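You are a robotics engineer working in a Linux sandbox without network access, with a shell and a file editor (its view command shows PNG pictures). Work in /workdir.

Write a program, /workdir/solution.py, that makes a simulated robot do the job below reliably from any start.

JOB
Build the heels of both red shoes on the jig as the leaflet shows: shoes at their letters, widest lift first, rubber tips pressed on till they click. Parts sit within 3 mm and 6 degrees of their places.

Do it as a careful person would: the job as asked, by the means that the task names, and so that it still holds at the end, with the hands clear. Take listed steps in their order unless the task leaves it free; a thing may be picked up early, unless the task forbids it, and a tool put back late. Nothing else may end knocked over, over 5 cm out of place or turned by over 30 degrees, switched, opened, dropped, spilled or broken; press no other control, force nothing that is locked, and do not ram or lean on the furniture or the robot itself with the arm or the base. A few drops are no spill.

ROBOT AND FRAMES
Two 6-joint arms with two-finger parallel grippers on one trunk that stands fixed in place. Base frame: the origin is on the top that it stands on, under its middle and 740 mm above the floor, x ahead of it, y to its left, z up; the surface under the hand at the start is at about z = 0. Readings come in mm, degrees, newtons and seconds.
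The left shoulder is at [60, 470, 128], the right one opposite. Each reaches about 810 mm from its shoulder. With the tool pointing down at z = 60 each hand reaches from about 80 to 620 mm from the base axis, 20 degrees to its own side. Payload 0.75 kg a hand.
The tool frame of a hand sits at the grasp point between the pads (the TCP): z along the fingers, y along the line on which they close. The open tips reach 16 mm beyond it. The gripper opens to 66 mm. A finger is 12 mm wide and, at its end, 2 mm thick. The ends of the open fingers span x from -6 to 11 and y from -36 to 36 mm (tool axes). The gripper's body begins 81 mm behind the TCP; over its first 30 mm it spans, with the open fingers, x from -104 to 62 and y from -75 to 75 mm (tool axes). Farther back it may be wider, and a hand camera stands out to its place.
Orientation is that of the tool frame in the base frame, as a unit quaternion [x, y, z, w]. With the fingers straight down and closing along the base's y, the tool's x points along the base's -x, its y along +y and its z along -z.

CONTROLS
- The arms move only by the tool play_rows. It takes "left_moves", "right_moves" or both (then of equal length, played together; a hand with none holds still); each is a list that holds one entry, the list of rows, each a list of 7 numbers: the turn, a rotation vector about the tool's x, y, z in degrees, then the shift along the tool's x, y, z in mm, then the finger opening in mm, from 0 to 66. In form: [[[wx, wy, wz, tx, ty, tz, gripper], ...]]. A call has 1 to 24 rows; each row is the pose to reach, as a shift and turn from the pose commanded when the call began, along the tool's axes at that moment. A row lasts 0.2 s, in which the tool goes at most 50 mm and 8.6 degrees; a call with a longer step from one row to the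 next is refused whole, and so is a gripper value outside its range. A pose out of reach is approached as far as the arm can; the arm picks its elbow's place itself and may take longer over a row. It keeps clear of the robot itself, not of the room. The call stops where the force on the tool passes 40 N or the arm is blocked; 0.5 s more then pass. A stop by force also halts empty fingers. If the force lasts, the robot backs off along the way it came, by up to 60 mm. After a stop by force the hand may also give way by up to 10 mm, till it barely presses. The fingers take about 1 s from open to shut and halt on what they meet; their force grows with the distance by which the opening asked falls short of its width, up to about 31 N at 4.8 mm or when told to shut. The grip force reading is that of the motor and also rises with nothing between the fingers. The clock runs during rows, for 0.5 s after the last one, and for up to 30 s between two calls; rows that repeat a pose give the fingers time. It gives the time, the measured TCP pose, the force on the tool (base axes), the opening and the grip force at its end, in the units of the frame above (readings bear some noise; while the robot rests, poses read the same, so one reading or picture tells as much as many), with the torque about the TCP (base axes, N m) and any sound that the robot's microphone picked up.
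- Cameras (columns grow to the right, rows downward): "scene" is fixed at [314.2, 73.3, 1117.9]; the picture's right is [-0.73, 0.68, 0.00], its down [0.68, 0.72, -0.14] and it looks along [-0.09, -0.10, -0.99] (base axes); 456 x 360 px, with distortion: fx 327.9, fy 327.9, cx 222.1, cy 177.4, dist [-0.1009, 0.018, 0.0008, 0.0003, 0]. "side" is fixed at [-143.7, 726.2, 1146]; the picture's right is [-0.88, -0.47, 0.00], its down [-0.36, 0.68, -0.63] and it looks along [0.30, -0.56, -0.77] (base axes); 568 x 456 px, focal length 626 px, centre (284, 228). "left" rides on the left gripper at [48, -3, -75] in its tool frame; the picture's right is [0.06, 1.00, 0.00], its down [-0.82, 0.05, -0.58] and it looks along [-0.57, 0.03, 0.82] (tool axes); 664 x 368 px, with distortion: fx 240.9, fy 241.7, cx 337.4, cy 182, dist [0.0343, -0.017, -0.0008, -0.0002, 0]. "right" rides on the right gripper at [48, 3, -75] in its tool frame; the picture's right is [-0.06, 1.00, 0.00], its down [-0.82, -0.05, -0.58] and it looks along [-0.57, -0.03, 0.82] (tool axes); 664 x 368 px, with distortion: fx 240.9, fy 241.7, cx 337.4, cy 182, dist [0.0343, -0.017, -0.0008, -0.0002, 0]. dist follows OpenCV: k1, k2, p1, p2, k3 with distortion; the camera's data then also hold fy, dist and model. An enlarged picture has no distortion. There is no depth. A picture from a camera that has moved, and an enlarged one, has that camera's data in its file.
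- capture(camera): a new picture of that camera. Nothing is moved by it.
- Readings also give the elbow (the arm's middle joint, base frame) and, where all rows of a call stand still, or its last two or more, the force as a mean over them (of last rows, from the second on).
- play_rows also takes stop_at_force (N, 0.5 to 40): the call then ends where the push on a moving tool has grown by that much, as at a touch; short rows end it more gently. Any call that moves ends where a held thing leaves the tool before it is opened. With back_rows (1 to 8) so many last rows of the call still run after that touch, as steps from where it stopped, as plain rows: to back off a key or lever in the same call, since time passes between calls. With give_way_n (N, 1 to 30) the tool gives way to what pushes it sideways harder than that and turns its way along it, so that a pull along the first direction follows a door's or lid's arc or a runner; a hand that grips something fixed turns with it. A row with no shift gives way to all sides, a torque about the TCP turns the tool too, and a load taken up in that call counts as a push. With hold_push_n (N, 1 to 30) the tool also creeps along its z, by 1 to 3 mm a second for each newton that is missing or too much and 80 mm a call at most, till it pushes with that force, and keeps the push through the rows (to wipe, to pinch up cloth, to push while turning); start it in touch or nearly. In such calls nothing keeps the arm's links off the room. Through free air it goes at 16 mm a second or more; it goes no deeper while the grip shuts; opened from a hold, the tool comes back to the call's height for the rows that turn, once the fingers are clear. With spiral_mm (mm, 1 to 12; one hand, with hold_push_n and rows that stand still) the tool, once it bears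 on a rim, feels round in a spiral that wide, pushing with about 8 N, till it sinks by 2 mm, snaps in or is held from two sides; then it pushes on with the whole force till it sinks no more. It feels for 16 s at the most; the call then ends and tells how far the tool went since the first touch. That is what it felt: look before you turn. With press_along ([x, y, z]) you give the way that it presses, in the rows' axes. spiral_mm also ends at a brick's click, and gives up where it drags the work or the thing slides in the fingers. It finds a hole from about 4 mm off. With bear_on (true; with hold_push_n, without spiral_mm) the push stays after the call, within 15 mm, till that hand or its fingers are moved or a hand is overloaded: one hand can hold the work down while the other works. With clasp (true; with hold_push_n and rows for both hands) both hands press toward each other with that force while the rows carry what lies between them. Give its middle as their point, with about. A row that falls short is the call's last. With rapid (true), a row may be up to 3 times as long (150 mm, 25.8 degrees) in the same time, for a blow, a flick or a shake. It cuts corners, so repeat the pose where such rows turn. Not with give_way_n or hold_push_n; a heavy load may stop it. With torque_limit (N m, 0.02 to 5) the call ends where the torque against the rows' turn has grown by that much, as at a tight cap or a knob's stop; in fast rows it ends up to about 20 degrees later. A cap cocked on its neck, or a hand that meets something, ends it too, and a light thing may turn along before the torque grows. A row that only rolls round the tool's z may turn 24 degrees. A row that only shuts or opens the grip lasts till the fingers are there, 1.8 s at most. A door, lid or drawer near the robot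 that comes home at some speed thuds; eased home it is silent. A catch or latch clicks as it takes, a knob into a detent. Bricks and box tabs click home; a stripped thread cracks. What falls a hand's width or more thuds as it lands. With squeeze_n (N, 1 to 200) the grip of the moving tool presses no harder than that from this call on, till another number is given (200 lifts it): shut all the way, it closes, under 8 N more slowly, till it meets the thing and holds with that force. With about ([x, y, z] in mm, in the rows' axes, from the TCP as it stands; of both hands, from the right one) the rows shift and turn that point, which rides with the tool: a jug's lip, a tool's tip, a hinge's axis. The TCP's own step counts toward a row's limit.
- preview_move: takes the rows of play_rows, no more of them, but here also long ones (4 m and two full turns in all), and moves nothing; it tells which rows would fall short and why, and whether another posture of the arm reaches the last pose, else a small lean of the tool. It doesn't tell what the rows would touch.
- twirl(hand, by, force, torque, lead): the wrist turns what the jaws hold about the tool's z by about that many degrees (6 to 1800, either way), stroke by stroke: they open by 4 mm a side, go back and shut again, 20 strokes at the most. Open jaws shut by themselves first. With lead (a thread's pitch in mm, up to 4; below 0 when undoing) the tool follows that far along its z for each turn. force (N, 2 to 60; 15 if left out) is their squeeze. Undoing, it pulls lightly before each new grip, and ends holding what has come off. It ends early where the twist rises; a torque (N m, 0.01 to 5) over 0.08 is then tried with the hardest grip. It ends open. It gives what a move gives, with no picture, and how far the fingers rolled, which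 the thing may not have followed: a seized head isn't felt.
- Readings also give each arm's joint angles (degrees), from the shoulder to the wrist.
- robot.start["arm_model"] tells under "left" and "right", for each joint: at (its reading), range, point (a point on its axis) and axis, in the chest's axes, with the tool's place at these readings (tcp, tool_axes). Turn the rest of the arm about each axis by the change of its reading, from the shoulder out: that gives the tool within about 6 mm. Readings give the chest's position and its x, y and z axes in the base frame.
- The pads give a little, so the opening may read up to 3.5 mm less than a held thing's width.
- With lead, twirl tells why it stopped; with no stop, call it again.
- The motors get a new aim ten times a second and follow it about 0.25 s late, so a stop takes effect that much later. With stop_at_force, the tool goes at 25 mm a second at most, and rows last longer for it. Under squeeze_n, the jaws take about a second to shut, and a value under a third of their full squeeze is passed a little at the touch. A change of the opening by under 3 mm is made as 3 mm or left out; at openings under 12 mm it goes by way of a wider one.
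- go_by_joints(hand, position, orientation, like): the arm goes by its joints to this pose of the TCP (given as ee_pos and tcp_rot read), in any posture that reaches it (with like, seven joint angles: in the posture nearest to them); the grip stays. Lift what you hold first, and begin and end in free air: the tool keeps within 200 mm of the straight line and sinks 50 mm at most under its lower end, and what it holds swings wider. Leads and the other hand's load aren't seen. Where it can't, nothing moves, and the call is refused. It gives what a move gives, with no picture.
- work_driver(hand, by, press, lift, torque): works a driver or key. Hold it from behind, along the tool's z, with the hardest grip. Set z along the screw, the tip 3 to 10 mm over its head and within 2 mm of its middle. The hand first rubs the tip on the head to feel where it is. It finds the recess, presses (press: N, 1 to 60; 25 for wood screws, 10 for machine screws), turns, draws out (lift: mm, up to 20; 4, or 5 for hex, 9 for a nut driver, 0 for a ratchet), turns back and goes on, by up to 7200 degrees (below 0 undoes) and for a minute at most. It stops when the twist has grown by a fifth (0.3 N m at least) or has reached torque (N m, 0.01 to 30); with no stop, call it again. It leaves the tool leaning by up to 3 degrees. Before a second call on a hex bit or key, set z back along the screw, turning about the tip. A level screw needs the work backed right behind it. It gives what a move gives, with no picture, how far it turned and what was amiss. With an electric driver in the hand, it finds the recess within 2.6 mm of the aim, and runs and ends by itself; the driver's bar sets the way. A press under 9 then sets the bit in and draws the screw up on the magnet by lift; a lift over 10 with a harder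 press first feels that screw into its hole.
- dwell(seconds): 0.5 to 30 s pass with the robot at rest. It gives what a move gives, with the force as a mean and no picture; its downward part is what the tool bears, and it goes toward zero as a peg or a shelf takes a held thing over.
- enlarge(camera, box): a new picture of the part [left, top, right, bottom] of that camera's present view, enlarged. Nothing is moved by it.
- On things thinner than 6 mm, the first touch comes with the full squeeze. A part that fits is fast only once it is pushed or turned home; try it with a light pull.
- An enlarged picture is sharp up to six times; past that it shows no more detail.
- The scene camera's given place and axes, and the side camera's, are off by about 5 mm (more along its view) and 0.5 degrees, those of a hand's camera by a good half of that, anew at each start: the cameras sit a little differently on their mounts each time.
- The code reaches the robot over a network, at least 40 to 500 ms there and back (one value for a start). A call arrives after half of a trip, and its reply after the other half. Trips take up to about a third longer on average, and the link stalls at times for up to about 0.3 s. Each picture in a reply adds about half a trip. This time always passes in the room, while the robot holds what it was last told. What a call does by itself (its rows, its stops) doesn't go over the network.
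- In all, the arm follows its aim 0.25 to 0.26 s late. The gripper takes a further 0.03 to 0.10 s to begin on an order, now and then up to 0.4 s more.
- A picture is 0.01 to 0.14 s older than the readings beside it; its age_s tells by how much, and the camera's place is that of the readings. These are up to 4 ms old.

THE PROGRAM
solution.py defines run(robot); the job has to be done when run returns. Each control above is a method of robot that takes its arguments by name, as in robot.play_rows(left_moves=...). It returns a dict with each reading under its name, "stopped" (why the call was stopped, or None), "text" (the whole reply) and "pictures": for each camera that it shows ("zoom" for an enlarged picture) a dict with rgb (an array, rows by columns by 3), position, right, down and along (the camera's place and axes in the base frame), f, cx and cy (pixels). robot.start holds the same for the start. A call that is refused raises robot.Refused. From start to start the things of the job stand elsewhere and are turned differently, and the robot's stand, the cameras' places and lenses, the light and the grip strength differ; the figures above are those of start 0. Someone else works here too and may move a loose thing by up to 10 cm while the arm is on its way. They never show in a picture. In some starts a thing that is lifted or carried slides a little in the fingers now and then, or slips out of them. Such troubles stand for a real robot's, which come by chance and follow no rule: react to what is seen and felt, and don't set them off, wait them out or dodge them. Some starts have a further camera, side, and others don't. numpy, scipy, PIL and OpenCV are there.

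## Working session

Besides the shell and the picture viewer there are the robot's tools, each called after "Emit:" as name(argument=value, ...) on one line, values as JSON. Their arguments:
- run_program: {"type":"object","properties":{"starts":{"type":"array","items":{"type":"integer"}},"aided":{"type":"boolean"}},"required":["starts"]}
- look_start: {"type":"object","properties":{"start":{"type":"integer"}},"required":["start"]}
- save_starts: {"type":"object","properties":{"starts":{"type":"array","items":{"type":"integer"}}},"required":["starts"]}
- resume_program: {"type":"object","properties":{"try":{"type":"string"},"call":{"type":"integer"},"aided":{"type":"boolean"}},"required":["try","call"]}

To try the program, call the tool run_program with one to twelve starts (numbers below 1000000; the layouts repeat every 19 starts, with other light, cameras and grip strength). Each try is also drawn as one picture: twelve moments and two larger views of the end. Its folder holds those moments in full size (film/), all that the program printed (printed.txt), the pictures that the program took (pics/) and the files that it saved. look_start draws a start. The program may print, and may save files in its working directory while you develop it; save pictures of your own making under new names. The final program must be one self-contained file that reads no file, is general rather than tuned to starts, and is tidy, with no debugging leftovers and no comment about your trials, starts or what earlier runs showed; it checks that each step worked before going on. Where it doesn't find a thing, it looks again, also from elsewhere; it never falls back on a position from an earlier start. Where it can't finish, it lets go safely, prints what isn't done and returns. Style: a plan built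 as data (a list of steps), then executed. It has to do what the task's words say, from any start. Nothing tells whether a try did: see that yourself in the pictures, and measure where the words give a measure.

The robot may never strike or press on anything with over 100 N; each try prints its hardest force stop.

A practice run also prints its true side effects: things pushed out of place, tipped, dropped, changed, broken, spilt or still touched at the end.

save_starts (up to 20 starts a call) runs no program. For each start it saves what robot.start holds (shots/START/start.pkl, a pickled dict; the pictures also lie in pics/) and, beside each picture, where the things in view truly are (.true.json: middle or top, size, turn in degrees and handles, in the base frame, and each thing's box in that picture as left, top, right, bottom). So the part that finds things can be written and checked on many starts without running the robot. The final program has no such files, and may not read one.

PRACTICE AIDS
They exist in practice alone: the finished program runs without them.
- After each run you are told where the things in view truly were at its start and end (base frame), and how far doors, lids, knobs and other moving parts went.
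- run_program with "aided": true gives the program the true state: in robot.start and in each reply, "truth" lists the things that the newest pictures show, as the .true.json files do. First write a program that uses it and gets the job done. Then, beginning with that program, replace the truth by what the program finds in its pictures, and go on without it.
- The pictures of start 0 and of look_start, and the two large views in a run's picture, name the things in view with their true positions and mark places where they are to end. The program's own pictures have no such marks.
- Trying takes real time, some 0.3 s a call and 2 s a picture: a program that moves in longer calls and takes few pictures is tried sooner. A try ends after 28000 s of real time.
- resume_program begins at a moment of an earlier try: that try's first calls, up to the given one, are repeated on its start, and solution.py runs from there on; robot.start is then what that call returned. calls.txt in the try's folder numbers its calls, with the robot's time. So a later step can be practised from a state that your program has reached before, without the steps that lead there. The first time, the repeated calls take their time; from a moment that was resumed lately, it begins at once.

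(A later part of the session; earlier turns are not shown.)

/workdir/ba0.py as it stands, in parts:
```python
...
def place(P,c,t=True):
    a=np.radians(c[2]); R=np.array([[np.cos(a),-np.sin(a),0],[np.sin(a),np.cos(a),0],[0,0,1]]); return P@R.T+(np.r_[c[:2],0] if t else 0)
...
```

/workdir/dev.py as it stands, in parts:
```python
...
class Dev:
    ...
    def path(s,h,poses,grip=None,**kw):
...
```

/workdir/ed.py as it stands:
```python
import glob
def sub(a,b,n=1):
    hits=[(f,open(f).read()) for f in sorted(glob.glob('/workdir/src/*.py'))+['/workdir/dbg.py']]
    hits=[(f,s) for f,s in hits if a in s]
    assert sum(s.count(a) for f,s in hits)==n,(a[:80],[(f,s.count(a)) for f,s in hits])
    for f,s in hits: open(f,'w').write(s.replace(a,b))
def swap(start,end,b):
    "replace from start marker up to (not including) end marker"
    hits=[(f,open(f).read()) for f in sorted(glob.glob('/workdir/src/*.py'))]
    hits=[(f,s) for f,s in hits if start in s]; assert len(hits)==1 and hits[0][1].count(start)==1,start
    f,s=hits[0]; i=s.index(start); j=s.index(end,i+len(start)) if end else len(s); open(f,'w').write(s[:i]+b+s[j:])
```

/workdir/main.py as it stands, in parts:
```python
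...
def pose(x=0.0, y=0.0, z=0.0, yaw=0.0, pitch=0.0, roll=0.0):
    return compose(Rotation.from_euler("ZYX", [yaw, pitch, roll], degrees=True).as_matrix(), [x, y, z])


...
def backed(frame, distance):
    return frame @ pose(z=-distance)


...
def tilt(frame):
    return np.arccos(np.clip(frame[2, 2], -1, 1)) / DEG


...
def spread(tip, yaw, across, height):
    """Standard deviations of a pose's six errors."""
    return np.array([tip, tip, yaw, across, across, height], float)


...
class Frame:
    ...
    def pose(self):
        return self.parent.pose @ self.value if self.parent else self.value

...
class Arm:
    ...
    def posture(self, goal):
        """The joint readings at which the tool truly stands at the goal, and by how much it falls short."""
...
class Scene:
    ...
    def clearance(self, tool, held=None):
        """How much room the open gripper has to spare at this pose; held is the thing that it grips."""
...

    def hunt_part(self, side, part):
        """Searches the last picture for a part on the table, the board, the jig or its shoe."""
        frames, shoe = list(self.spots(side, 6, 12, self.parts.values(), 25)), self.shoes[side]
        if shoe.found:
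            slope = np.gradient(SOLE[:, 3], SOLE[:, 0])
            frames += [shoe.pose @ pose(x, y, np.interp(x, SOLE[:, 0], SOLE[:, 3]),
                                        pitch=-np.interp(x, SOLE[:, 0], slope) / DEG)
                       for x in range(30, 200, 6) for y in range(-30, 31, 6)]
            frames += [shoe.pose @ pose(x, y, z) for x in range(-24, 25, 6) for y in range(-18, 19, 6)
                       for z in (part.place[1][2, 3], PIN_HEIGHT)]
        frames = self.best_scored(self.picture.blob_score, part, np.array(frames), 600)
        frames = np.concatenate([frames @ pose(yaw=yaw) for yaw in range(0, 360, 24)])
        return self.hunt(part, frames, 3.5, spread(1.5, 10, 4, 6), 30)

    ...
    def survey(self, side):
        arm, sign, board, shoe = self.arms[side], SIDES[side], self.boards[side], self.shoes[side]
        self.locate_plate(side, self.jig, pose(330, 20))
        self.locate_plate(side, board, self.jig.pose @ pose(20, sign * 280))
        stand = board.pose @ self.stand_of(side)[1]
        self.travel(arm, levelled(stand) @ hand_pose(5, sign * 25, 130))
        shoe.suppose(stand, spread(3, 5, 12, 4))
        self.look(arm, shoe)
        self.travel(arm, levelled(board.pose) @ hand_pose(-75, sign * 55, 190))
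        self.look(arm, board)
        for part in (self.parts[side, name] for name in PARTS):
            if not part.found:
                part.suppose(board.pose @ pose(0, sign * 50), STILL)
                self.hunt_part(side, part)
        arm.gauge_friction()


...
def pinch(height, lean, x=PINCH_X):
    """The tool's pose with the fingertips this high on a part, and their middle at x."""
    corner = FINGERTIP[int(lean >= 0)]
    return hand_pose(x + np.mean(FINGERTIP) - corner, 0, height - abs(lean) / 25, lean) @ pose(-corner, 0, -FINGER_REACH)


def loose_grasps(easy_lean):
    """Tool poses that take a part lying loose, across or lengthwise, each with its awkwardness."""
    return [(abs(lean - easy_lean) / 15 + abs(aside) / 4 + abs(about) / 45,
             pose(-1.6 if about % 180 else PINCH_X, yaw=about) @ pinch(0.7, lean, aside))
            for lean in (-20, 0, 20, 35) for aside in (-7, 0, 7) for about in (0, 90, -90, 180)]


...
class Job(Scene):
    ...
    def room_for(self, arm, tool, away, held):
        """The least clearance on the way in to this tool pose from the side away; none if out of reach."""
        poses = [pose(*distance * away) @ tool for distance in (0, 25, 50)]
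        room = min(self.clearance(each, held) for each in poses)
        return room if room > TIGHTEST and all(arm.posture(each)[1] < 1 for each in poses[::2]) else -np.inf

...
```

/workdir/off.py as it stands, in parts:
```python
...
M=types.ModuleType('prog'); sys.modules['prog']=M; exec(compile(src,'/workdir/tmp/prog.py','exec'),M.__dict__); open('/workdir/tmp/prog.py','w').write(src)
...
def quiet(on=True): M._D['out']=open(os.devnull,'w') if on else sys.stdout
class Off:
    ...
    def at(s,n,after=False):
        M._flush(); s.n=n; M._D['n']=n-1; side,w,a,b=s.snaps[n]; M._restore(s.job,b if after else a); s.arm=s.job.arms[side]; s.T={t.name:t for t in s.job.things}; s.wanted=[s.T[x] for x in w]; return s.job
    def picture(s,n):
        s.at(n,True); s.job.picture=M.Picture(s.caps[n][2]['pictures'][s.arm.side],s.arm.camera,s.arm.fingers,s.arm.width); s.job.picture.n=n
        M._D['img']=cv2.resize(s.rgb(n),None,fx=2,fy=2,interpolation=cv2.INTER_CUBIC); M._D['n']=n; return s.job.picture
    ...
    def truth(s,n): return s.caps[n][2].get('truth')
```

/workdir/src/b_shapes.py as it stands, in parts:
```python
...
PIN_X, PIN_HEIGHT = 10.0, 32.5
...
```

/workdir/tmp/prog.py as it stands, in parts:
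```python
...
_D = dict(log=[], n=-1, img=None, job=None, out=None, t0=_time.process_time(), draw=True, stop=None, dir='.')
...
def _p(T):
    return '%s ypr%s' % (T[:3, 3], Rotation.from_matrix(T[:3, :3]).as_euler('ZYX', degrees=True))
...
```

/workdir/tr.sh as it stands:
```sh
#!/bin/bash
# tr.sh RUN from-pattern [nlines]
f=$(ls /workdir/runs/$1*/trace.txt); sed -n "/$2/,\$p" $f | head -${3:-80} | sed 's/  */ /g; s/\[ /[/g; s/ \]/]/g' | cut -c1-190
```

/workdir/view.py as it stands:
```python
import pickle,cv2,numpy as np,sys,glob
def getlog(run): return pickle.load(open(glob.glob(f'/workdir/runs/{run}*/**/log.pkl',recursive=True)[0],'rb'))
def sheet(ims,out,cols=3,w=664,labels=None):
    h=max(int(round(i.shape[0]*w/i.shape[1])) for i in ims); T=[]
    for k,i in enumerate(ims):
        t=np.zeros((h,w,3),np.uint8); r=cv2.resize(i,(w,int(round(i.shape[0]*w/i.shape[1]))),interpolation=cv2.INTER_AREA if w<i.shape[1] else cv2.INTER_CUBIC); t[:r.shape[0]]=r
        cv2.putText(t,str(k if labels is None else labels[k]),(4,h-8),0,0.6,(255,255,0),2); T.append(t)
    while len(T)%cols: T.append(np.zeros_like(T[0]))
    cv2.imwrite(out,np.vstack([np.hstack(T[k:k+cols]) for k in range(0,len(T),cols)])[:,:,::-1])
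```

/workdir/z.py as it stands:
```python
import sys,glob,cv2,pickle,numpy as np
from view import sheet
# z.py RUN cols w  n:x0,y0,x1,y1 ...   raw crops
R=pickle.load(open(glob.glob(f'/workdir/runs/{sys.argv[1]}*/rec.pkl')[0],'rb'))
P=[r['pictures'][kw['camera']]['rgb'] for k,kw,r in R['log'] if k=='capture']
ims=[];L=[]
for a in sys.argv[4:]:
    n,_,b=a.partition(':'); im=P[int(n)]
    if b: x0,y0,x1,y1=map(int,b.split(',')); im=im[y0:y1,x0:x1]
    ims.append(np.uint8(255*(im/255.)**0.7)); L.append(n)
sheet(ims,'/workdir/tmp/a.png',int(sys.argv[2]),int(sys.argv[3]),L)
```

Emit:
run_program(starts=[9,12,4,15,16,18], aided=true)

```text
start 9: the program ran to its end; ended at 781 s after 343 calls; force stops 0; side effects: none; picture: runs/025_start9/film.png
truly, at the start (base frame, mm): heeling jig middle [330.0, 25.0, 59.0], turned -90.0 degrees; left red shoe middle [336.0, 227.0, 73.0], turned -4.0 degrees; brown heel lift middle [341.0, 326.0, 20.0], turned -4.0 degrees; cream heel lift middle [256.0, 331.0, 20.0], turned -4.0 degrees; orange heel lift middle [426.0, 321.0, 20.0], turned -4.0 degrees; grey heel lift middle [346.0, 408.0, 20.0], turned -4.0 degrees; right red shoe middle [337.0, -161.0, 73.0], turned 0.0 degrees; brown heel lift middle [421.0, -342.0, 20.0], turned 0.0 degrees; cream heel lift middle [336.0, -343.0, 20.0], turned 0.0 degrees; orange heel lift middle [251.0, -261.0, 20.0], turned 0.0 degrees; grey heel lift middle [336.0, -261.0, 20.0], turned 0.0 degrees; rubber heel tip middle [431.0, 402.0, 20.0], turned -4.0 degrees; rubber heel tip middle [252.0, -343.0, 20.0], turned 0.0 degrees; right heel parts board middle [338.0, -249.0, 51.0], turned -90.0 degrees; leaflet middle [614.0, -22.0, 133.0], turned -89.0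 degrees; left heel parts board middle [342.0, 314.0, 51.0], turned -94.0 degrees
truly, at the end (base frame, mm): heeling jig middle [330.0, 25.0, 59.0], turned -90.0 degrees; left red shoe middle [330.0, 78.0, 89.0], turned 0.0 degrees; brown heel lift middle [341.0, 326.0, 20.0], turned -4.0 degrees; cream heel lift middle [256.0, 331.0, 20.0], turned -4.0 degrees; orange heel lift middle [426.0, 321.0, 20.0], turned -4.0 degrees; grey heel lift middle [346.0, 408.0, 20.0], turned -4.0 degrees; right red shoe middle [330.0, -27.0, 89.0], turned 0.0 degrees; brown heel lift middle [245.0, -24.0, 144.0], turned 0.0 degrees; cream heel lift middle [336.0, -343.0, 20.0], turned 0.0 degrees; orange heel lift middle [251.0, -261.0, 20.0], turned 0.0 degrees; grey heel lift middle [336.0, -261.0, 20.0], turned 0.0 degrees; rubber heel tip middle [431.0, 402.0, 20.0], turned -4.0 degrees; rubber heel tip middle [252.0, -343.0, 20.0], turned 0.0 degrees; left heel parts board middle [342.0, 314.0, 51.0], turned -94.0 degrees; right heel parts board middle [338.0, -249.0, 51.0], turned -90.0 degrees; duster middle [264.0, 555.0, 19.0], its own corners [[333.0, 600.0, 1.0], [312.0, 526.0, 18.0], [174.0, 504.0, 1.0], [177.0, 586.0, 11.0]], 24% lying open
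Stopped: the right brown lift was not found
Not done: put the brown lift on the right shoe; put the brown lift on the left shoe; put the cream lift on the right shoe; put the cream lift on the left shoe; put the orange lift on the right shoe; put the orange lift on the left shoe; put the grey lift on the right shoe; put the grey lift on the left shoe; put the rubber tip on the right shoe; press the right tip home; put the rubber tip on the left shoe; press the left tip home; make sure of the left shoe; make sure of the right shoe

start 12: the program ran to its end; ended at 660 s after 284 calls; force stops 0; side effects: none; picture: runs/025_start12/film.png
truly, at the start (base frame, mm): heeling jig middle [330.0, 75.0, 59.0], turned -90.0 degrees; left red shoe middle [338.0, 262.0, 73.0], turned 2.0 degrees; brown heel lift middle [334.0, 361.0, 20.0], turned 2.0 degrees; cream heel lift middle [249.0, 359.0, 20.0], turned 2.0 degrees; orange heel lift middle [419.0, 363.0, 20.0], turned 2.0 degrees; grey heel lift middle [332.0, 443.0, 20.0], turned 2.0 degrees; right red shoe middle [336.0, -97.0, 73.0], turned 0.0 degrees; brown heel lift middle [418.0, -279.0, 20.0], turned 0.0 degrees; cream heel lift middle [334.0, -278.0, 20.0], turned 0.0 degrees; orange heel lift middle [249.0, -196.0, 20.0], turned 0.0 degrees; grey heel lift middle [334.0, -196.0, 20.0], turned 0.0 degrees; rubber heel tip middle [417.0, 445.0, 20.0], turned 2.0 degrees; rubber heel tip middle [249.0, -278.0, 20.0], turned 0.0 degrees; right heel parts board middle [335.0, -184.0, 51.0], turned -90.0 degrees; left heel parts board middle [336.0, 349.0, 51.0], turned -88.0 degrees; leaflet middle [632.0, 36.0, 133.0], turned -92.0 degrees
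truly, at the end (base frame, mm): heeling jig middle [330.0, 75.0, 59.0], turned -90.0 degrees; left red shoe middle [330.0, 127.0, 89.0], turned 0.0 degrees; brown heel lift middle [245.0, 126.0, 115.0], turned -1.0 degrees; cream heel lift middle [249.0, 75.0, 14.0], turned 7.0 degrees; orange heel lift middle [419.0, 363.0, 20.0], turned 2.0 degrees; grey heel lift middle [332.0, 443.0, 20.0], turned 2.0 degrees; right red shoe middle [330.0, 23.0, 89.0], turned 0.0 degrees; brown heel lift middle [244.0, 24.0, 115.0], turned 0.0 degrees; cream heel lift middle [245.0, 24.0, 122.0], turned 0.0 degrees; orange heel lift middle [249.0, -196.0, 20.0], turned 0.0 degrees; grey heel lift middle [334.0, -197.0, 20.0], turned 0.0 degrees; rubber heel tip middle [417.0, 445.0, 20.0], turned 2.0 degrees; rubber heel tip middle [249.0, -278.0, 20.0], turned 0.0 degrees; left heel parts board middle [336.0, 349.0, 51.0], turned -88.0 degrees; right heel parts board middle [336.0, -185.0, 51.0], turned -90.0 degrees; duster middle [264.0, 605.0, 19.0], its own corners [[333.0, 650.0, 1.0], [312.0, 576.0, 18.0], [174.0, 554.0, 1.0], [177.0, 636.0, 11.0]], 24% lying open
Stopped: the left cream lift lies where the hand cannot take it
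Not done: put the cream lift on the left shoe; put the orange lift on the right shoe; put the orange lift on the left shoe; put the grey lift on the right shoe; put the grey lift on the left shoe; put the rubber tip on the right shoe; press the right tip home; put the rubber tip on the left shoe; press the left tip home; make sure of the left shoe; make sure of the right shoe

start 4: the program ran to its end; ended at 456 s after 183 calls; force stops 0; side effects: none; picture: runs/025_start4/film.png
truly, at the start (base frame, mm): heeling jig middle [330.0, -25.0, 59.0], turned -90.0 degrees; left red shoe middle [336.0, 157.0, 73.0], turned -2.0 degrees; brown heel lift middle [337.0, 256.0, 20.0], turned -2.0 degrees; cream heel lift middle [252.0, 259.0, 20.0], turned -2.0 degrees; orange heel lift middle [422.0, 254.0, 20.0], turned -2.0 degrees; grey heel lift middle [340.0, 338.0, 20.0], turned -2.0 degrees; right red shoe middle [333.0, -214.0, 73.0], turned 1.0 degrees; brown heel lift middle [420.0, -394.0, 20.0], turned 1.0 degrees; cream heel lift middle [335.0, -396.0, 20.0], turned 1.0 degrees; orange heel lift middle [248.0, -315.0, 20.0], turned 1.0 degrees; grey heel lift middle [334.0, -314.0, 20.0], turned 1.0 degrees; rubber heel tip middle [425.0, 336.0, 20.0], turned -2.0 degrees; rubber heel tip middle [250.0, -397.0, 20.0], turned 1.0 degrees; right heel parts board middle [335.0, -302.0, 51.0], turned -89.0 degrees; left heel parts board middle [339.0, 244.0, 51.0], turned -92.0 degrees; leaflet middle [593.0, -130.0, 133.0], turned -93.0 degrees
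truly, at the end (base frame, mm): heeling jig middle [330.0, -25.0, 59.0], turned -90.0 degrees; left red shoe middle [330.0, 27.0, 89.0], turned 0.0 degrees; brown heel lift middle [210.0, -41.0, 14.0], turned 26.0 degrees; cream heel lift middle [252.0, 259.0, 20.0], turned -2.0 degrees; orange heel lift middle [422.0, 254.0, 20.0], turned -2.0 degrees; grey heel lift middle [340.0, 338.0, 20.0], turned -2.0 degrees; right red shoe middle [330.0, -78.0, 89.0], turned 0.0 degrees; brown heel lift middle [245.0, -77.0, 115.0], turned 0.0 degrees; cream heel lift middle [335.0, -396.0, 20.0], turned 1.0 degrees; orange heel lift middle [248.0, -315.0, 20.0], turned 1.0 degrees; grey heel lift middle [334.0, -314.0, 20.0], turned 1.0 degrees; rubber heel tip middle [425.0, 336.0, 20.0], turned -2.0 degrees; rubber heel tip middle [250.0, -397.0, 20.0], turned 1.0 degrees; right heel parts board middle [335.0, -302.0, 51.0], turned -89.0 degrees; left heel parts board middle [339.0, 244.0, 51.0], turned -92.0 degrees; duster middle [264.0, 505.0, 19.0], its own corners [[333.0, 550.0, 1.0], [312.0, 476.0, 18.0], [174.0, 454.0, 1.0], [177.0, 536.0, 11.0]], 24% lying open
Stopped: the left brown lift lies where the hand cannot take it
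Not done: put the brown lift on the left shoe; put the cream lift on the right shoe; put the cream lift on the left shoe; put the orange lift on the right shoe; put the orange lift on the left shoe; put the grey lift on the right shoe; put the grey lift on the left shoe; put the rubber tip on the right shoe; press the right tip home; put the rubber tip on the left shoe; press the left tip home; make sure of the left shoe; make sure of the right shoe

start 15: the program ran to its end; ended at 1072 s after 520 calls; force stops 0; side effects: none; picture: runs/025_start15/film.png
truly, at the start (base frame, mm): heeling jig middle [330.0, 25.0, 59.0], turned -90.0 degrees; left red shoe middle [344.0, 232.0, 73.0], turned -5.0 degrees; brown heel lift middle [350.0, 331.0, 20.0], turned -5.0 degrees; cream heel lift middle [266.0, 338.0, 20.0], turned -5.0 degrees; orange heel lift middle [435.0, 324.0, 20.0], turned -5.0 degrees; grey heel lift middle [358.0, 413.0, 20.0], turned -5.0 degrees; right red shoe middle [339.0, -164.0, 73.0], turned 0.0 degrees; brown heel lift middle [422.0, -346.0, 20.0], turned 0.0 degrees; cream heel lift middle [337.0, -346.0, 20.0], turned 0.0 degrees; orange heel lift middle [252.0, -264.0, 20.0], turned 0.0 degrees; grey heel lift middle [337.0, -264.0, 20.0], turned 0.0 degrees; rubber heel tip middle [442.0, 406.0, 20.0], turned -5.0 degrees; rubber heel tip middle [252.0, -346.0, 20.0], turned 0.0 degrees; right heel parts board middle [339.0, -252.0, 51.0], turned -90.0 degrees; left heel parts board middle [351.0, 319.0, 51.0], turned -95.0 degrees; leaflet middle [625.0, -32.0, 133.0], turned -90.0 degrees
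truly, at the end (base frame, mm): heeling jig middle [330.0, 25.0, 59.0], turned -90.0 degrees; left red shoe middle [330.0, 78.0, 89.0], turned 0.0 degrees; brown heel lift middle [245.0, 77.0, 115.0], turned 0.0 degrees; cream heel lift middle [245.0, 77.0, 122.0], turned 0.0 degrees; orange heel lift middle [245.0, 77.0, 129.0], turned 0.0 degrees; grey heel lift middle [245.0, 77.0, 136.0], turned 0.0 degrees; right red shoe middle [330.0, -29.0, 89.0], turned -2.0 degrees; brown heel lift middle [244.0, -25.0, 115.0], turned -1.0 degrees; cream heel lift middle [245.0, -25.0, 122.0], turned -1.0 degrees; orange heel lift middle [245.0, -25.0, 129.0], turned -1.0 degrees; grey heel lift middle [245.0, -24.0, 136.0], turned -1.0 degrees; rubber heel tip middle [245.0, 77.0, 144.0], turned 0.0 degrees; rubber heel tip middle [245.0, -25.0, 144.0], turned -2.0 degrees; left heel parts board middle [351.0, 319.0, 51.0], turned -95.0 degrees; right heel parts board middle [339.0, -251.0, 51.0], turned -90.0 degrees; duster middle [264.0, 555.0, 19.0], its own corners [[333.0, 600.0, 1.0], [312.0, 526.0, 18.0], [174.0, 504.0, 1.0], [177.0, 586.0, 11.0]], 24% lying open
Both heels are built.

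start 16: the program ran to its end; ended at 1089 s after 517 calls; force stops 0; side effects: none; picture: runs/025_start16/film.png
truly, at the start (base frame, mm): heeling jig middle [330.0, 25.0, 59.0], turned -90.0 degrees; left red shoe middle [347.0, 225.0, 73.0], turned 3.0 degrees; brown heel lift middle [340.0, 324.0, 20.0], turned 3.0 degrees; cream heel lift middle [255.0, 319.0, 20.0], turned 3.0 degrees; orange heel lift middle [425.0, 329.0, 20.0], turned 3.0 degrees; grey heel lift middle [335.0, 406.0, 20.0], turned 3.0 degrees; right red shoe middle [340.0, -158.0, 73.0], turned 0.0 degrees; brown heel lift middle [423.0, -339.0, 20.0], turned 0.0 degrees; cream heel lift middle [338.0, -339.0, 20.0], turned 0.0 degrees; orange heel lift middle [253.0, -257.0, 20.0], turned 0.0 degrees; grey heel lift middle [339.0, -257.0, 20.0], turned 0.0 degrees; rubber heel tip middle [420.0, 411.0, 20.0], turned 3.0 degrees; rubber heel tip middle [254.0, -339.0, 20.0], turned 0.0 degrees; right heel parts board middle [340.0, -245.0, 51.0], turned -90.0 degrees; leaflet middle [605.0, -48.0, 133.0], turned -86.0 degrees; left heel parts board middle [342.0, 312.0, 51.0], turned -87.0 degrees
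truly, at the end (base frame, mm): heeling jig middle [330.0, 25.0, 59.0], turned -90.0 degrees; left red shoe middle [330.0, 78.0, 89.0], turned 0.0 degrees; brown heel lift middle [245.0, 77.0, 115.0], turned 0.0 degrees; cream heel lift middle [245.0, 76.0, 122.0], turned 0.0 degrees; orange heel lift middle [245.0, 76.0, 129.0], turned 0.0 degrees; grey heel lift middle [245.0, 77.0, 136.0], turned 0.0 degrees; right red shoe middle [330.0, -28.0, 89.0], turned 0.0 degrees; brown heel lift middle [245.0, -27.0, 115.0], turned 0.0 degrees; cream heel lift middle [245.0, -26.0, 122.0], turned 0.0 degrees; orange heel lift middle [245.0, -26.0, 129.0], turned 0.0 degrees; grey heel lift middle [245.0, -27.0, 136.0], turned 0.0 degrees; rubber heel tip middle [245.0, 77.0, 144.0], turned 0.0 degrees; rubber heel tip middle [245.0, -27.0, 144.0], turned 0.0 degrees; left heel parts board middle [342.0, 313.0, 51.0], turned -87.0 degrees; right heel parts board middle [340.0, -245.0, 51.0], turned -90.0 degrees; duster middle [264.0, 555.0, 19.0], its own corners [[333.0, 600.0, 1.0], [312.0, 526.0, 18.0], [174.0, 504.0, 1.0], [177.0, 586.0, 11.0]], 24% lying open
Both heels are built.

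start 18: the program ran to its end; ended at 629 s after 272 calls; force stops 0; side effects: none; picture: runs/025_start18/film.png
truly, at the start (base frame, mm): heeling jig middle [330.0, 75.0, 59.0], turned -90.0 degrees; left red shoe middle [326.0, 258.0, 73.0], turned -9.0 degrees; brown heel lift middle [340.0, 357.0, 20.0], turned -9.0 degrees; cream heel lift middle [256.0, 369.0, 20.0], turned -9.0 degrees; orange heel lift middle [424.0, 344.0, 20.0], turned -9.0 degrees; grey heel lift middle [353.0, 438.0, 20.0], turned -9.0 degrees; right red shoe middle [325.0, -110.0, 73.0], turned 7.0 degrees; brown heel lift middle [428.0, -281.0, 20.0], turned 7.0 degrees; cream heel lift middle [344.0, -291.0, 20.0], turned 7.0 degrees; orange heel lift middle [250.0, -219.0, 20.0], turned 7.0 degrees; grey heel lift middle [335.0, -209.0, 20.0], turned 7.0 degrees; rubber heel tip middle [437.0, 425.0, 20.0], turned -9.0 degrees; rubber heel tip middle [260.0, -300.0, 20.0], turned 7.0 degrees; right heel parts board middle [335.0, -197.0, 51.0], turned -83.0 degrees; leaflet middle [602.0, 53.0, 133.0], turned -91.0 degrees; left heel parts board middle [340.0, 344.0, 51.0], turned -99.0 degrees
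truly, at the end (base frame, mm): heeling jig middle [330.0, 75.0, 59.0], turned -90.0 degrees; left red shoe middle [330.0, 128.0, 89.0], turned 0.0 degrees; brown heel lift middle [245.0, 128.0, 115.0], turned 0.0 degrees; cream heel lift middle [256.0, 370.0, 20.0], turned -9.0 degrees; orange heel lift middle [424.0, 344.0, 20.0], turned -9.0 degrees; grey heel lift middle [353.0, 438.0, 20.0], turned -9.0 degrees; right red shoe middle [330.0, 22.0, 89.0], turned 0.0 degrees; brown heel lift middle [245.0, 23.0, 115.0], turned 1.0 degrees; cream heel lift middle [228.0, 75.0, 14.0], turned -25.0 degrees; orange heel lift middle [250.0, -219.0, 20.0], turned 7.0 degrees; grey heel lift middle [335.0, -209.0, 20.0], turned 7.0 degrees; rubber heel tip middle [437.0, 425.0, 20.0], turned -9.0 degrees; rubber heel tip middle [260.0, -300.0, 20.0], turned 7.0 degrees; left heel parts board middle [340.0, 345.0, 51.0], turned -99.0 degrees; right heel parts board middle [335.0, -197.0, 51.0], turned -83.0 degrees; duster middle [264.0, 605.0, 19.0], its own corners [[333.0, 650.0, 1.0], [312.0, 576.0, 18.0], [174.0, 554.0, 1.0], [177.0, 636.0, 11.0]], 24% lying open
Stopped: the right cream lift lies where the hand cannot take it
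Not done: put the cream lift on the right shoe; put the cream lift on the left shoe; put the orange lift on the right shoe; put the orange lift on the left shoe; put the grey lift on the right shoe; put the grey lift on the left shoe; put the rubber tip on the right shoe; press the right tip home; put the rubber tip on the left shoe; press the left tip home; make sure of the left shoe; make sure of the right shoe
```

```bash
cd /workdir && ./tr.sh 025_start9 'DROP right brown' 60 | grep -vE '^ play' | cut -c1-150 | head -42; for s in 12 4 18 15 16; do echo "=== $s"; grep -E "DROP|SETBACK|== grasp" runs/025_start$s/trace.txt | cut -c1-110 | uniq -w 50| tail -n +3; done
```

```text
DROP right brown lift from [251.6 -22.7 173.1] ypr[-0.7 -0.7 0.3] call 97
SETBACK the right brown lift is not in the fingers call 98
STEP put the brown lift on the right shoe call 99
PIC 35 right call 101 tool [162.4 -23.3 216.8] ypr[-0.6 -1. -2.1] cpu 50
 + left board n31 sup0.74 sur18 col0.11 in room [346.5 321.9 -0.3] ypr[-3.2 -0. -0.1] sd [0.1 0.1 0.2 1.4 1.1 0.4]
 - right brown lift n43 sup0.40 sur3 col0.56
 right brown lift no fit
 - right brown lift n83 sup0.35 sur5 col0.53
 - right brown lift n44 sup0.34 sur2 col0.48
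 right brown lift no fit
 - right brown lift n73 sup0.52 sur1 col0.27
 == hunt False
PIC 36 right call 103 tool [127.6 -1.2 223.1] ypr[-0.6 -1.3 -1.7] cpu 54
 + left board n29 sup0.86 sur23 col0.12 in room [347.1 321.9 -0.2] ypr[-3.2 -0. -0.1] sd [0.1 0.1 0.2 1.4 1.1 0.4]
 - right brown lift n83 sup0.35 sur1 col0.55
 - right brown lift n72 sup0.36 sur1 col0.50
 right brown lift no fit
 right brown lift no fit
 - right brown lift n65 sup0.45 sur2 col0.47
 - right brown lift n85 sup0.25 sur1 col0.45
 == hunt False
PIC 37 right call 105 tool [215.2 -94.8 220.3] ypr[-0.7 -0.9 -2.] cpu 57
 - right board n82 sup1.00 sur61 col0.45
 - left board n14 sup0.57 sur20 col0.05
 - right brown lift n56 sup0.48 sur5 col0.31
 - right brown lift n59 sup0.39 sur7 col0.22
 - right brown lift n15 sup0.33 sur1 col0.38
 - right brown lift n61 sup0.31 sur5 col0.30
 == hunt False
PIC 38 right call 107 tool [206.8 -65.8 224.3] ypr[-0.6 -1.1 -1.5] cpu 61
 + right board n79 sup1.00 sur35 col0.42 in room [348.6 -247.6 -0.2] ypr[0.9 -0.1 0.1] sd [0.1 0.1 0.2 1.3 1.1 0.4]
 + left shoe n40 sup0.68 sur2 col0.18 in jig [-83.8 52.2 111.7] ypr[0.1 -0.2 0.4] sd [0.2 0.1 0.1 0.2 0.2 0.3]
 right brown lift no fit
 right brown lift no fit
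 right brown lift no fit
 right brown lift no fit
 - right brown lift n22 sup0.50 sur1 col0.20
 right brown lift no fit
 == hunt False
PIC 39 right call 109 tool [202.6 -199.4 223.7] ypr[-0.3 -0.9 -1.6] cpu 63
 + right board n84 sup1.00 sur26 col0.46 in room [347.6 -247.4 0.] ypr[0.8 -0. 0.1] sd [0.1 0.1 0.2 1.3 1.1 0.4]
 + right shoe n40 sup0.68 sur6 col0.18 in jig [-83.8 -52. 111.5] ypr[-0. -0.3 -0.] sd [0.1 0.1 0. 0.2 0.1 0.2]
=== 12
DROP right brown lift from [ 425.2 -290.4  161.2] ypr[-0.6  1.  -1.6] call 95
SETBACK the right brown lift is not in the fingers call 96
DROP left brown lift from [329.4 339.  181.4] ypr[2.5 0.7 1. ] call 138
SETBACK the left brown lift is not in the fingers call 139
DROP right cream lift from [283.3 -86.4 180. ] ypr[ 0.3  0.7 -1.4] call 182
SETBACK the right cream lift is not in the fingers call 183
 == grasp [-1.6 -3.1 18.4] ypr[ 90. -20.   0.]
DROP left cream lift from [247.9 120.2 163.8] ypr[ 0.8  0.  -0.6] call 232
SETBACK the left cream lift is not in the fingers call 233
SETBACK the left cream lift lies where the hand cannot take it call 239
=== 4
DROP right brown lift from [ 421.8 -405.3  174.4] ypr[ 0.4  2.1 -0.9] call 91
SETBACK the right brown lift is not in the fingers call 92
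DROP left brown lift from [254.3  21.  181.7] ypr[ 0.5 -0.4 -1. ] call 132
SETBACK the left brown lift is not in the fingers call 133
SETBACK the left brown lift lies where the hand cannot take it call 138
=== 18
DROP right brown lift from [263.1   4.8 182.4] ypr[-0.9 -1.  -1.3] call 90
SETBACK the right brown lift is not in the fingers call 91
 == grasp [-1.6 -3.1 18.4] ypr[ 90. -20.   0.]
SETBACK the right brown lift is not where it was call 108
 == grasp [-1.6 -3.1 18.4] ypr[ 90. -20.   0.]
SETBACK the right brown lift is not where it was call 132
 == grasp [-1.6 -9.  16.2] ypr[-90.  20.   0.]
DROP left brown lift from [294.1 223.  182.8] ypr[-3.4  0.1  0.9] call 182
SETBACK the left brown lift is not in the fingers call 183
 == grasp [10.   0.  17.4] ypr[ 0. -0.  0.]
DROP right cream lift from [246.7  17.2 179.3] ypr[1.  1.3 0.5] call 222
SETBACK the right cream lift is not in the fingers call 223
SETBACK the right cream lift lies where the hand cannot take it call 228
=== 15
DROP right brown lift from [277.9 -66.  180.8] ypr[-0.3 -0.7 -1.4] call 91
SETBACK the right brown lift is not in the fingers call 92
 == grasp [-1.6 -3.1 18.4] ypr[ 90. -20.   0.]
DROP left brown lift from [254.1  74.9 164.1] ypr[ 0.2 -0.8  0.7] call 137
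SETBACK the left brown lift is not in the fingers call 138
DROP right cream lift from [255.4 -28.8 162.6] ypr[-0.9 -0.4 -0.9] call 163
SETBACK the right cream lift is not in the fingers call 164
 == grasp [-1.6 -9.  16.2] ypr[-90.  20.   0.]
DROP left cream lift from [271.8 340.5 166.3] ypr[-5.3  1.8  1.6] call 211
SETBACK the left cream lift is not in the fingers call 212
DROP right orange lift from [ 258.  -264.6  181.6] ypr[-1.3  0.9 -1.1] call 259
SETBACK the right orange lift is not in the fingers call 260
 == grasp [10.   0.  17.4] ypr[ 0. -0.  0.]
DROP left orange lift from [254.8  73.8 179.5] ypr[ 0.5 -1.1 -0.3] call 302
SETBACK the left orange lift is not in the fingers call 303
 == grasp [15.8  0.  16.2] ypr[ 0. 20.  0.]
 == grasp [10.   0.  17.4] ypr[ 0. -0.  0.]
DROP right grey lift from [ 331.6 -245.3  181.1] ypr[-0.8  0.9 -1.2] call 351
SETBACK the right grey lift is not in the fingers call 352
 == grasp [ 3.8  0.  18.4] ypr[  0. -20.   0.]
DROP left grey lift from [251.1  74.2 184.1] ypr[ 1.  -1.5 -0.8] call 395
SETBACK the left grey lift is not in the fingers call 396
DROP right rubber tip from [ 255.  -320.8  179.9] ypr[ 0.2 -1.9 -0.1] call 418
SETBACK the right rubber tip is not in the fingers call 419
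DROP left rubber tip from [254.1  74.6 186.9] ypr[ 0.8 -1.4 -0.9] call 475
SETBACK the left rubber tip is not in the fingers call 476
=== 16
DROP right brown lift from [250.1 -33.1 157.5] ypr[-0.4 -0.5 -1.8] call 97
SETBACK the right brown lift is not in the fingers call 98
DROP left brown lift from [252.   70.3 180.3] ypr[ 1.1 -0.7 -0.2] call 142
SETBACK the left brown lift is not in the fingers call 143
 == grasp [10.   0.  17.4] ypr[ 0. -0.  0.]
DROP right cream lift from [247.3 -32.4 160.5] ypr[-0.9  0.2 -0.3] call 191
SETBACK the right cream lift is not in the fingers call 192
DROP left cream lift from [252.   72.1 165.4] ypr[ 0.3 -0.7  0.7] call 214
SETBACK the left cream lift is not in the fingers call 215
DROP right orange lift from [ 254.3 -169.   178.7] ypr[ 0.2  0.2 -0.8] call 239
SETBACK the right orange lift is not in the fingers call 240
 == grasp [-1.6 -3.1 17.4] ypr[-90.  -0.   0.]
DROP left orange lift from [255.8  78.5 183.3] ypr[ 0.2 -0.4  1.1] call 284
SETBACK the left orange lift is not in the fingers call 285
 == grasp [10.   0.  17.4] ypr[ 0. -0.  0.]
DROP right grey lift from [ 346.1 -264.7  163.6] ypr[-0.1  2.  -1.6] call 327
SETBACK the right grey lift is not in the fingers call 328
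 == grasp [10.   0.  17.4] ypr[ 0. -0.  0.]
DROP left grey lift from [286.3 212.2 182. ] ypr[ 2.4 -0.2  1.2] call 368
SETBACK the left grey lift is not in the fingers call 369
 == grasp [10.   0.  17.4] ypr[ 0. -0.  0.]
DROP right rubber tip from [ 260.1 -316.   177.4] ypr[ 0.5 -2.6 -0.9] call 406
SETBACK the right rubber tip is not in the fingers call 407
DROP left rubber tip from [414.3 381.8 177.6] ypr[ 3.2 -1.8  0.6] call 455
SETBACK the left rubber tip is not in the fingers call 456
 == grasp [-1.6  3.1 17.4] ypr[90. -0.  0.]
SETBACK the left shoe is not where it was call 476
```

```bash
cd /workdir && python z.py 025_start9 2 700 35 36 37 39 && cp tmp/a.png tmp/b.png; ./tr.sh 025_start18 'DROP right brown' 200 | grep -E 'PIC|brown|SETBACK|==' | cut -c1-150 | head -50
```

```text
DROP right brown lift from [263.1 4.8 182.4] ypr[-0.9 -1. -1.3] call 90
SETBACK the right brown lift is not in the fingers call 91
STEP put the brown lift on the right shoe call 92
PIC 34 right call 94 tool [175.4 0.4 213.2] ypr[-1. -0.9 -2.5] cpu 52
 - right brown lift n69 sup0.51 sur2 col0.56
 - right brown lift n85 sup0.34 sur3 col0.56
 - right brown lift n75 sup0.27 sur1 col0.54
 - right brown lift n63 sup0.27 sur17 col0.54
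 + right brown lift n65 sup0.69 sur1 col0.60 in room [274.1 -44.6 11.5] ypr[2.6 0. 1.3] sd [1.2 1.2 1.2 1.8 1.2 2.7]
 == hunt True
PIC 35 right call 96 tool [213.8 -78.3 189.9] ypr[26.7 -0.2 -1.7] cpu 56
 + right brown lift n76 sup0.64 sur3 col0.67 in room [275.1 -47.8 12.4] ypr[3.2 -1. 2.5] sd [1.2 1.2 0.7 1.3 1.1 1.5]
 == grasp [-1.6 -3.1 18.4] ypr[90. -20. 0.]
PIC 36 right call 99 tool [275.6 -68.3 77.1] ypr[93.6 -19.3 -0.6] cpu 58
 + right brown lift n73 sup0.88 sur5 col0.68 WIDE5 in room [278.2 -48.3 10.7] ypr[8.6 -2.1 13.3] sd [0.6 0.8 0.5 1.1 1. 0.5]
PIC 37 right call 101 tool [279. -63.4 42.6] ypr[99.8 -34. -2.6] cpu 60
 + right brown lift n70 sup0.89 sur2 col0.52 in room [278.2 -48.1 10.5] ypr[8.7 -2.1 14.1] sd [0.3 0.4 0.3 1.1 1. 0.5]
PIC 38 right call 103 tool [278.5 -64. 41.4] ypr[100. -34.2 -2.8] cpu 61
 + right brown lift n70 sup0.90 sur10 col0.54 in room [276.6 -49.8 10.4] ypr[8.8 -1.9 14.] sd [0.2 0.3 0.3 1. 0.9 0.4]
 == advance -2.3 miss [-2.8 -4.3 -3.9]
PIC 39 right call 105 tool [272.9 -60. 23.4] ypr[99.5 -33.4 -2.] cpu 61
 + right brown lift n65 sup0.80 sur15 col0.49 in room [276.2 -50.2 10.2] ypr[8.7 -2. 14.1] sd [0.2 0.2 0.2 1. 0.9 0.4]
PIC 40 right call 108 tool [273.7 -57.2 56.4] ypr[99.3 -33.2 -1.9] cpu 62
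 - right brown lift n73 sup0.48 sur13 col0.45
SETBACK the right brown lift is not where it was call 108
PIC 41 right call 109 tool [273.7 -56.7 57.2] ypr[99.4 -33.2 -2.] cpu 64
 - right brown lift n73 sup0.45 sur13 col0.47
 - right brown lift n72 sup0.53 sur2 col0.47
PIC 42 right call 110 tool [273.8 -56.3 57.8] ypr[99.5 -33.3 -2.1] cpu 66
 - right brown lift n71 sup0.46 sur9 col0.47
 - right brown lift n74 sup0.50 sur2 col0.47
 == advance 0.6 miss [2.8 -0.5 0.6]
STEP put the brown lift on the right shoe call 115
PIC 43 right call 118 tool [185.5 -51.3 222.9] ypr[0.4 0.4 -0.8] cpu 68
 - right brown lift n82 sup0.45 sur1 col0.51
 - right brown lift n74 sup0.38 sur2 col0.59
 - right brown lift n80 sup0.35 sur1 col0.46
 right brown lift no fit
 right brown lift no fit
 + right brown lift n77 sup0.74 sur1 col0.56 in room [273.4 -48.7 10.4] ypr[4. -1.2 1.] sd [1.3 1.2 1. 1.3 0.9 1.9]
 == hunt True
PIC 44 right call 120 tool [208.2 -81.4 189.3] ypr[27.7 0.8 -1.] cpu 71
 + right brown lift n69 sup0.77 sur2 col0.63 WIDE5 in room [275.9 -49.4 8.] ypr[5.7 -0.3 7.8] sd [1.7 2.1 0.9 1.2 0.9 2.]
 == grasp [-1.6 -3.1 18.4] ypr[90. -20. 0.]
PIC 45 right call 123 tool [275.4 -77. 70.2] ypr[95.9 -27.8 -0.6] cpu 74
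 + right brown lift n70 sup0.91 sur16 col0.59 in room [276.3 -51.9 10.1] ypr[7.5 -1.1 13.8] sd [0.5 0.5 0.4 1. 0.9 0.5]
PIC 46 right call 125 tool [277.5 -66.6 42.2] ypr[98. -34.2 -1.] cpu 75
 + right brown lift n70 sup0.87 sur4 col0.47 in room [276.4 -51.9 10.] ypr[7.4 -1.5 13.6] sd [0.3 0.3 0.3 1. 0.9 0.4]
PIC 47 right call 127 tool [276.1 -67.7 42.2] ypr[98.4 -33.6 -1.9] cpu 76
 + right brown lift n70 sup0.89 sur4 col0.56 in room [276.5 -51.8 10.2] ypr[7.7 -1.7 13.4] sd [0.2 0.2 0.2 1. 0.9 0.4]
```

View /workdir/tmp/b.png

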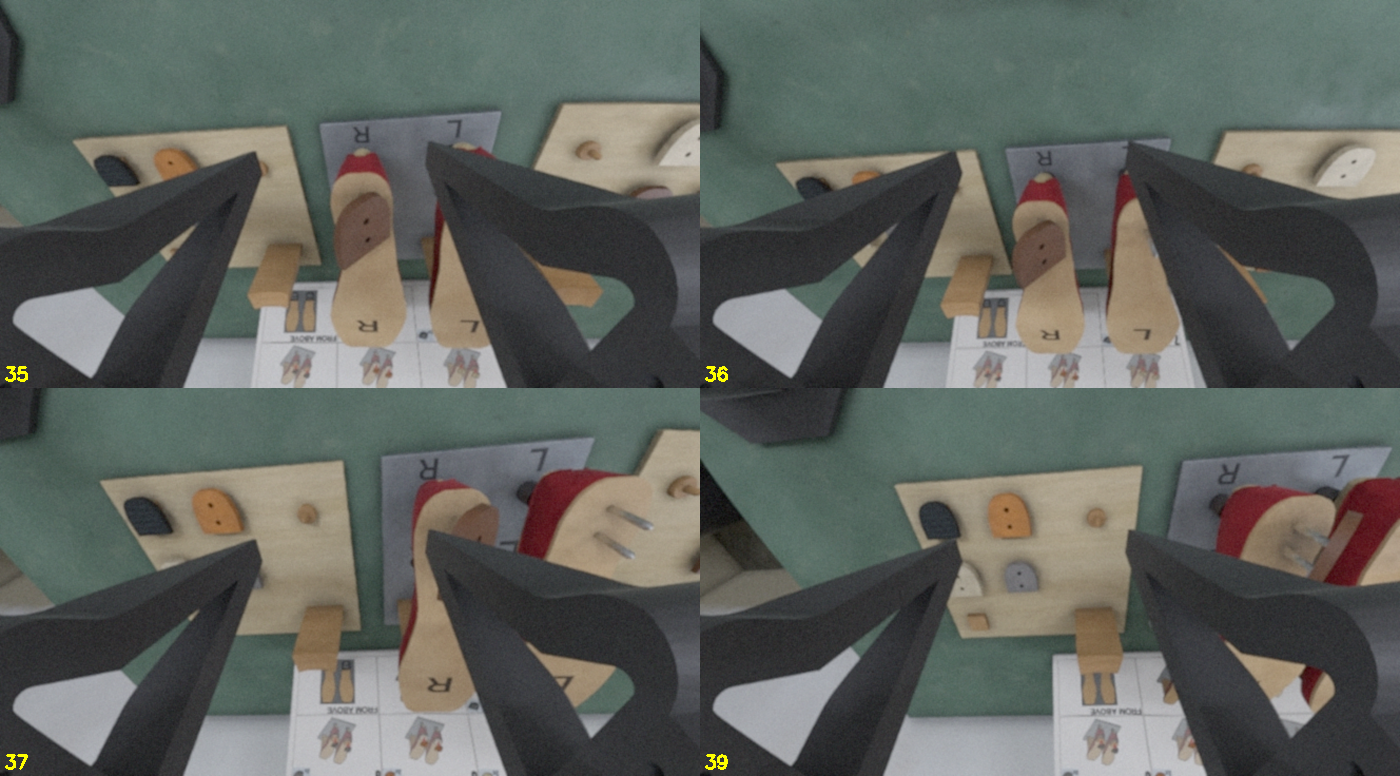

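```bash
cd /workdir && python - <<'EOF'
from ed import *
sub('''            frames += [shoe.pose @ pose(x, y, z) for x in range(-24, 25, 6) for y in range(-18, 19, 6)
                       for z in (part.place[1][2, 3], PIN_HEIGHT)]
''','''            frames += [shoe.pose @ pose(x, y, z, roll=roll) for x in range(-24, 25, 6) for y in range(-18, 19, 6)
                       for z, roll in ((part.place[1][2, 3], 0), (PIN_HEIGHT, 0), (30, 27), (30, -27))]
''')
EOF
cat > t48.py <<'EOF'
from off import *
import time
O=Off('025_start9')
for n in (35,36):
    O.picture(n); j=O.job; part=j.parts['right','brown lift']; part.found=False; j.hunt_part('right',part)
quiet()
for run,side,name in (('025_start12','left','cream lift'),('025_start4','left','brown lift'),('025_start18','right','cream lift'),('024_start3','left','grey lift')):
    O=Off(run); n=[k for k,v in O.snaps.items() if side+' '+name in v[1]][-1]
    j=O.at(n,True); part=j.parts[side,name]; print(run,n,M._p(part.pose)); arm=j.arms[side]; seat=j.shoes[side].pose@part.place[1]
    for lean in (35,45,50,55,60):
        for aside in (-14,-7,0):
            row=[]
            for about in (0,90,-90,180):
                g=M.pose(-1.6 if about % 180 else M.PINCH_X, yaw=about) @ M.pinch(0.7, lean, aside); T=part.pose@g
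                row.append((round(min(j.clearance(M.backed(T,d),part) for d in (0,25,50)),0), round(max(arm.posture(M.backed(T,d))[1] for d in (0,50)),0), round(j.room_for(arm,seat@g,M.UP,part),0)))
            k=np.argmax([r[0] for r in row]); print('  ',lean,aside,k,*map(float,row[k]),end=';')
        print()
EOF
python t48.py
```

```text
    - right brown lift n87 sup0.74 sur47 col0.55
    right brown lift no fit
    - right brown lift n88 sup0.35 sur7 col0.57
    - right brown lift n93 sup0.32 sur11 col0.56
    - right brown lift n37 sup0.35 sur1 col0.52
 == hunt False
    - right brown lift n82 sup0.35 sur4 col0.51
    - right brown lift n61 sup0.26 sur1 col0.50
    right brown lift no fit
    - right brown lift n83 sup0.35 sur1 col0.57
    - right brown lift n83 sup0.29 sur2 col0.46
 == hunt False
025_start12 100 [252.8  74.2  11.8] ypr[ 6.7 -0.3  0.3]
   35 -14 2 -25.0 0.0 5.0;   35 -7 2 -27.0 0.0 5.0;   35 0 1 -30.0 0.0 5.0;
   45 -14 2 -23.0 0.0 5.0;   45 -7 2 -26.0 0.0 5.0;   45 0 2 -28.0 0.0 5.0;
   50 -14 2 -23.0 0.0 5.0;   50 -7 2 -23.0 0.0 5.0;   50 0 2 -28.0 0.0 5.0;
   55 -14 1 -23.0 35.0 -inf;   55 -7 2 -23.0 0.0 4.0;   55 0 2 -27.0 0.0 4.0;
   60 -14 2 -21.0 0.0 4.0;   60 -7 1 -22.0 34.0 -inf;   60 0 1 -23.0 32.0 -inf;
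025_start4 65 [220.  -44.8  12.1] ypr[25.2 -0.3  0.4]
   35 -14 0 -8.0 0.0 -inf;   35 -7 0 -15.0 0.0 0.0;   35 0 0 -21.0 0.0 5.0;
   45 -14 0 -6.0 1.0 -inf;   45 -7 0 -6.0 0.0 -inf;   45 0 0 -13.0 0.0 -inf;
   50 -14 0 -10.0 8.0 -inf;   50 -7 0 -7.0 1.0 -inf;   50 0 0 -9.0 0.0 -inf;
   55 -14 0 -13.0 4.0 -inf;   55 -7 0 -10.0 3.0 -inf;   55 0 0 -7.0 2.0 -inf;
   60 -14 0 -15.0 7.0 -inf;   60 -7 0 -13.0 7.0 -inf;   60 0 0 -10.0 6.0 -inf;
025_start18 99 [233.3  66.2  11.8] ypr[-25.   -0.2   0.8]
   35 -14 0 -28.0 4.0 -inf;   35 -7 0 -30.0 3.0 -1.0;   35 0 0 -31.0 3.0 6.0;
   45 -14 0 -20.0 16.0 -inf;   45 -7 0 -25.0 16.0 -inf;   45 0 0 -29.0 15.0 -inf;
   50 -14 0 -16.0 12.0 -inf;   50 -7 0 -21.0 12.0 -inf;   50 0 0 -25.0 11.0 -inf;
   55 -14 0 -12.0 11.0 -inf;   55 -7 0 -17.0 10.0 -inf;   55 0 0 -22.0 9.0 -inf;
   60 -14 0 -8.0 14.0 -inf;   60 -7 0 -13.0 14.0 -inf;   60 0 0 -18.0 14.0 -inf;
024_start3 123 [264.8 108.8  12.6] ypr[23.2  0.5  1.9]
   35 -14 2 2.0 0.0 8.0;   35 -7 2 -3.0 0.0 8.0;   35 0 2 -9.0 0.0 8.0;
   45 -14 2 2.0 0.0 8.0;   45 -7 2 1.0 0.0 8.0;   45 0 2 0.0 99.0 8.0;
   50 -14 2 -2.0 0.0 8.0;   50 -7 2 1.0 0.0 8.0;   50 0 2 0.0 0.0 7.0;
   55 -14 2 -4.0 0.0 8.0;   55 -7 2 -3.0 0.0 7.0;   55 0 2 0.0 0.0 7.0;
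   60 -14 2 -10.0 0.0 8.0;   60 -7 2 -6.0 0.0 7.0;   60 0 2 -4.0 0.0 7.0;
```

```bash
cd /workdir && python - <<'EOF'
from ed import *
sub('def hunt_part(self, side, part):','def hunt_part(self, side, part, tipped=6.0):')
sub('''"""Searches the last picture for a part on the table, the board, the jig or its shoe."""''','''"""Searches the last picture for a part on the table, the board, the jig or its shoe, tipped by so much."""''')
sub('spread(1.5, 10, 4, 6), 30)','spread(tipped, 10, 4, 6), 30)')
sub('''                self.hunt_part(side, part)
''','''                self.hunt_part(side, part, tipped=1.5)
''')
sub('''for lean in (-20, 0, 20, 35) for aside in (-7, 0, 7) for about''','''for lean in (-20, 0, 20, 35, 46) for aside in (-7, 0, 7) for about''')
EOF
cat > t49.py <<'EOF'
from off import *
import re,time,sys
quiet(); M._D['draw']=False
res={}
for d in sorted(glob.glob('/workdir/runs/02[45]_*'))[int(sys.argv[1])::2]:
    O=Off(os.path.basename(d)+'/'[:0]) ; L=open(O.dir+'/trace.txt').read().split('\n'); name=None; todo=[]; k=0
    for l in L:
        if l.startswith('DROP'): name=' '.join(l.split()[1:4]); k=0
        if l.startswith('PIC'): n=int(l.split()[1])
        if '== hunt' in l and name and k<3: todo.append((n,name)); k+=1
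    for n,name in todo:
        out=[]
        for tipped in (1.5,6):
            O.picture(n); j=O.job; part=O.T[name]; part.found=False; ok=j.hunt_part(name.split()[0],part,tipped)
            tr=[t for t in O.truth(n) if name.split()[1] in t['name']] if O.truth(n) else []
            mid=(part.pose@M.pose(-1.6,0,3.5))[:3,3]
            e=min([np.linalg.norm((mid-np.array(t.get('middle',t.get('top'))))[:2]) for t in tr] or [999])
            out.append('%4.0f/%2.0f'%(e,M.tilt(part.pose)) if ok else '   -   ')
        print(os.path.basename(d)[:12],n,name[:12],*out,flush=True)
EOF
(python t49.py 0 > tmp/h0.txt 2>&1 &  python t49.py 1 > tmp/h1.txt 2>&1; wait); cat tmp/h0.txt tmp/h1.txt | awk '{printf "%s %s %s %s %s %s | ", substr($1,3),$2,substr($3,1,1) substr($4,1,2),$5,$6,$7 $8; if (NR%3==0) print ""}'
```

```text
aceback (most rca last):   | le "/workdir/t49.py", l17 in <module>  | min([np.linalg.norm((mid-np.array(t.get('middle',t.get('top'))))[:2]) for tin tr] or [999]) | 
~^~~~~~~~~~~~~~~~~~~~~~~~~~~~~~~~~~~~~~~      | peError: unsupported oty for -: 'float'and | aceback (most rca last):   | 
le "/workdir/t49.py", l17 in <module>  | min([np.linalg.norm((mid-np.array(t.get('middle',t.get('top'))))[:2]) for tin tr] or [999]) | ~^~~~~~~~~~~~~~~~~~~~~~~~~~~~~~~~~~~~~~~      | 
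peError: unsupported oty for -: 'float'and | 
```

```bash
cd /workdir && python - <<'EOF'
from off import *
O=Off('025_start9'); print(O.truth(35)[:3])
EOF
```

```text
[{'name': 'heeling jig', 'centre': [330.0, 25.0, 59.0], 'size': [200.0, 240.0, 118.0], 'yaw': -90.0, 'tilt': 0, 'foot_top_z': [0.0, 118.0]}, {'name': 'left red shoe', 'centre': [330.0, 78.0, 89.0], 'size': [226.0, 80.0, 114.0], 'yaw': 0.0, 'tilt': 0, 'foot_top_z': [32.0, 146.0]}, {'name': 'brown heel lift', 'centre': [341.0, 326.0, 20.0], 'size': [56.0, 55.0, 7.0], 'yaw': -4.0, 'tilt': 0, 'foot_top_z': [16.0, 23.0]}]
```

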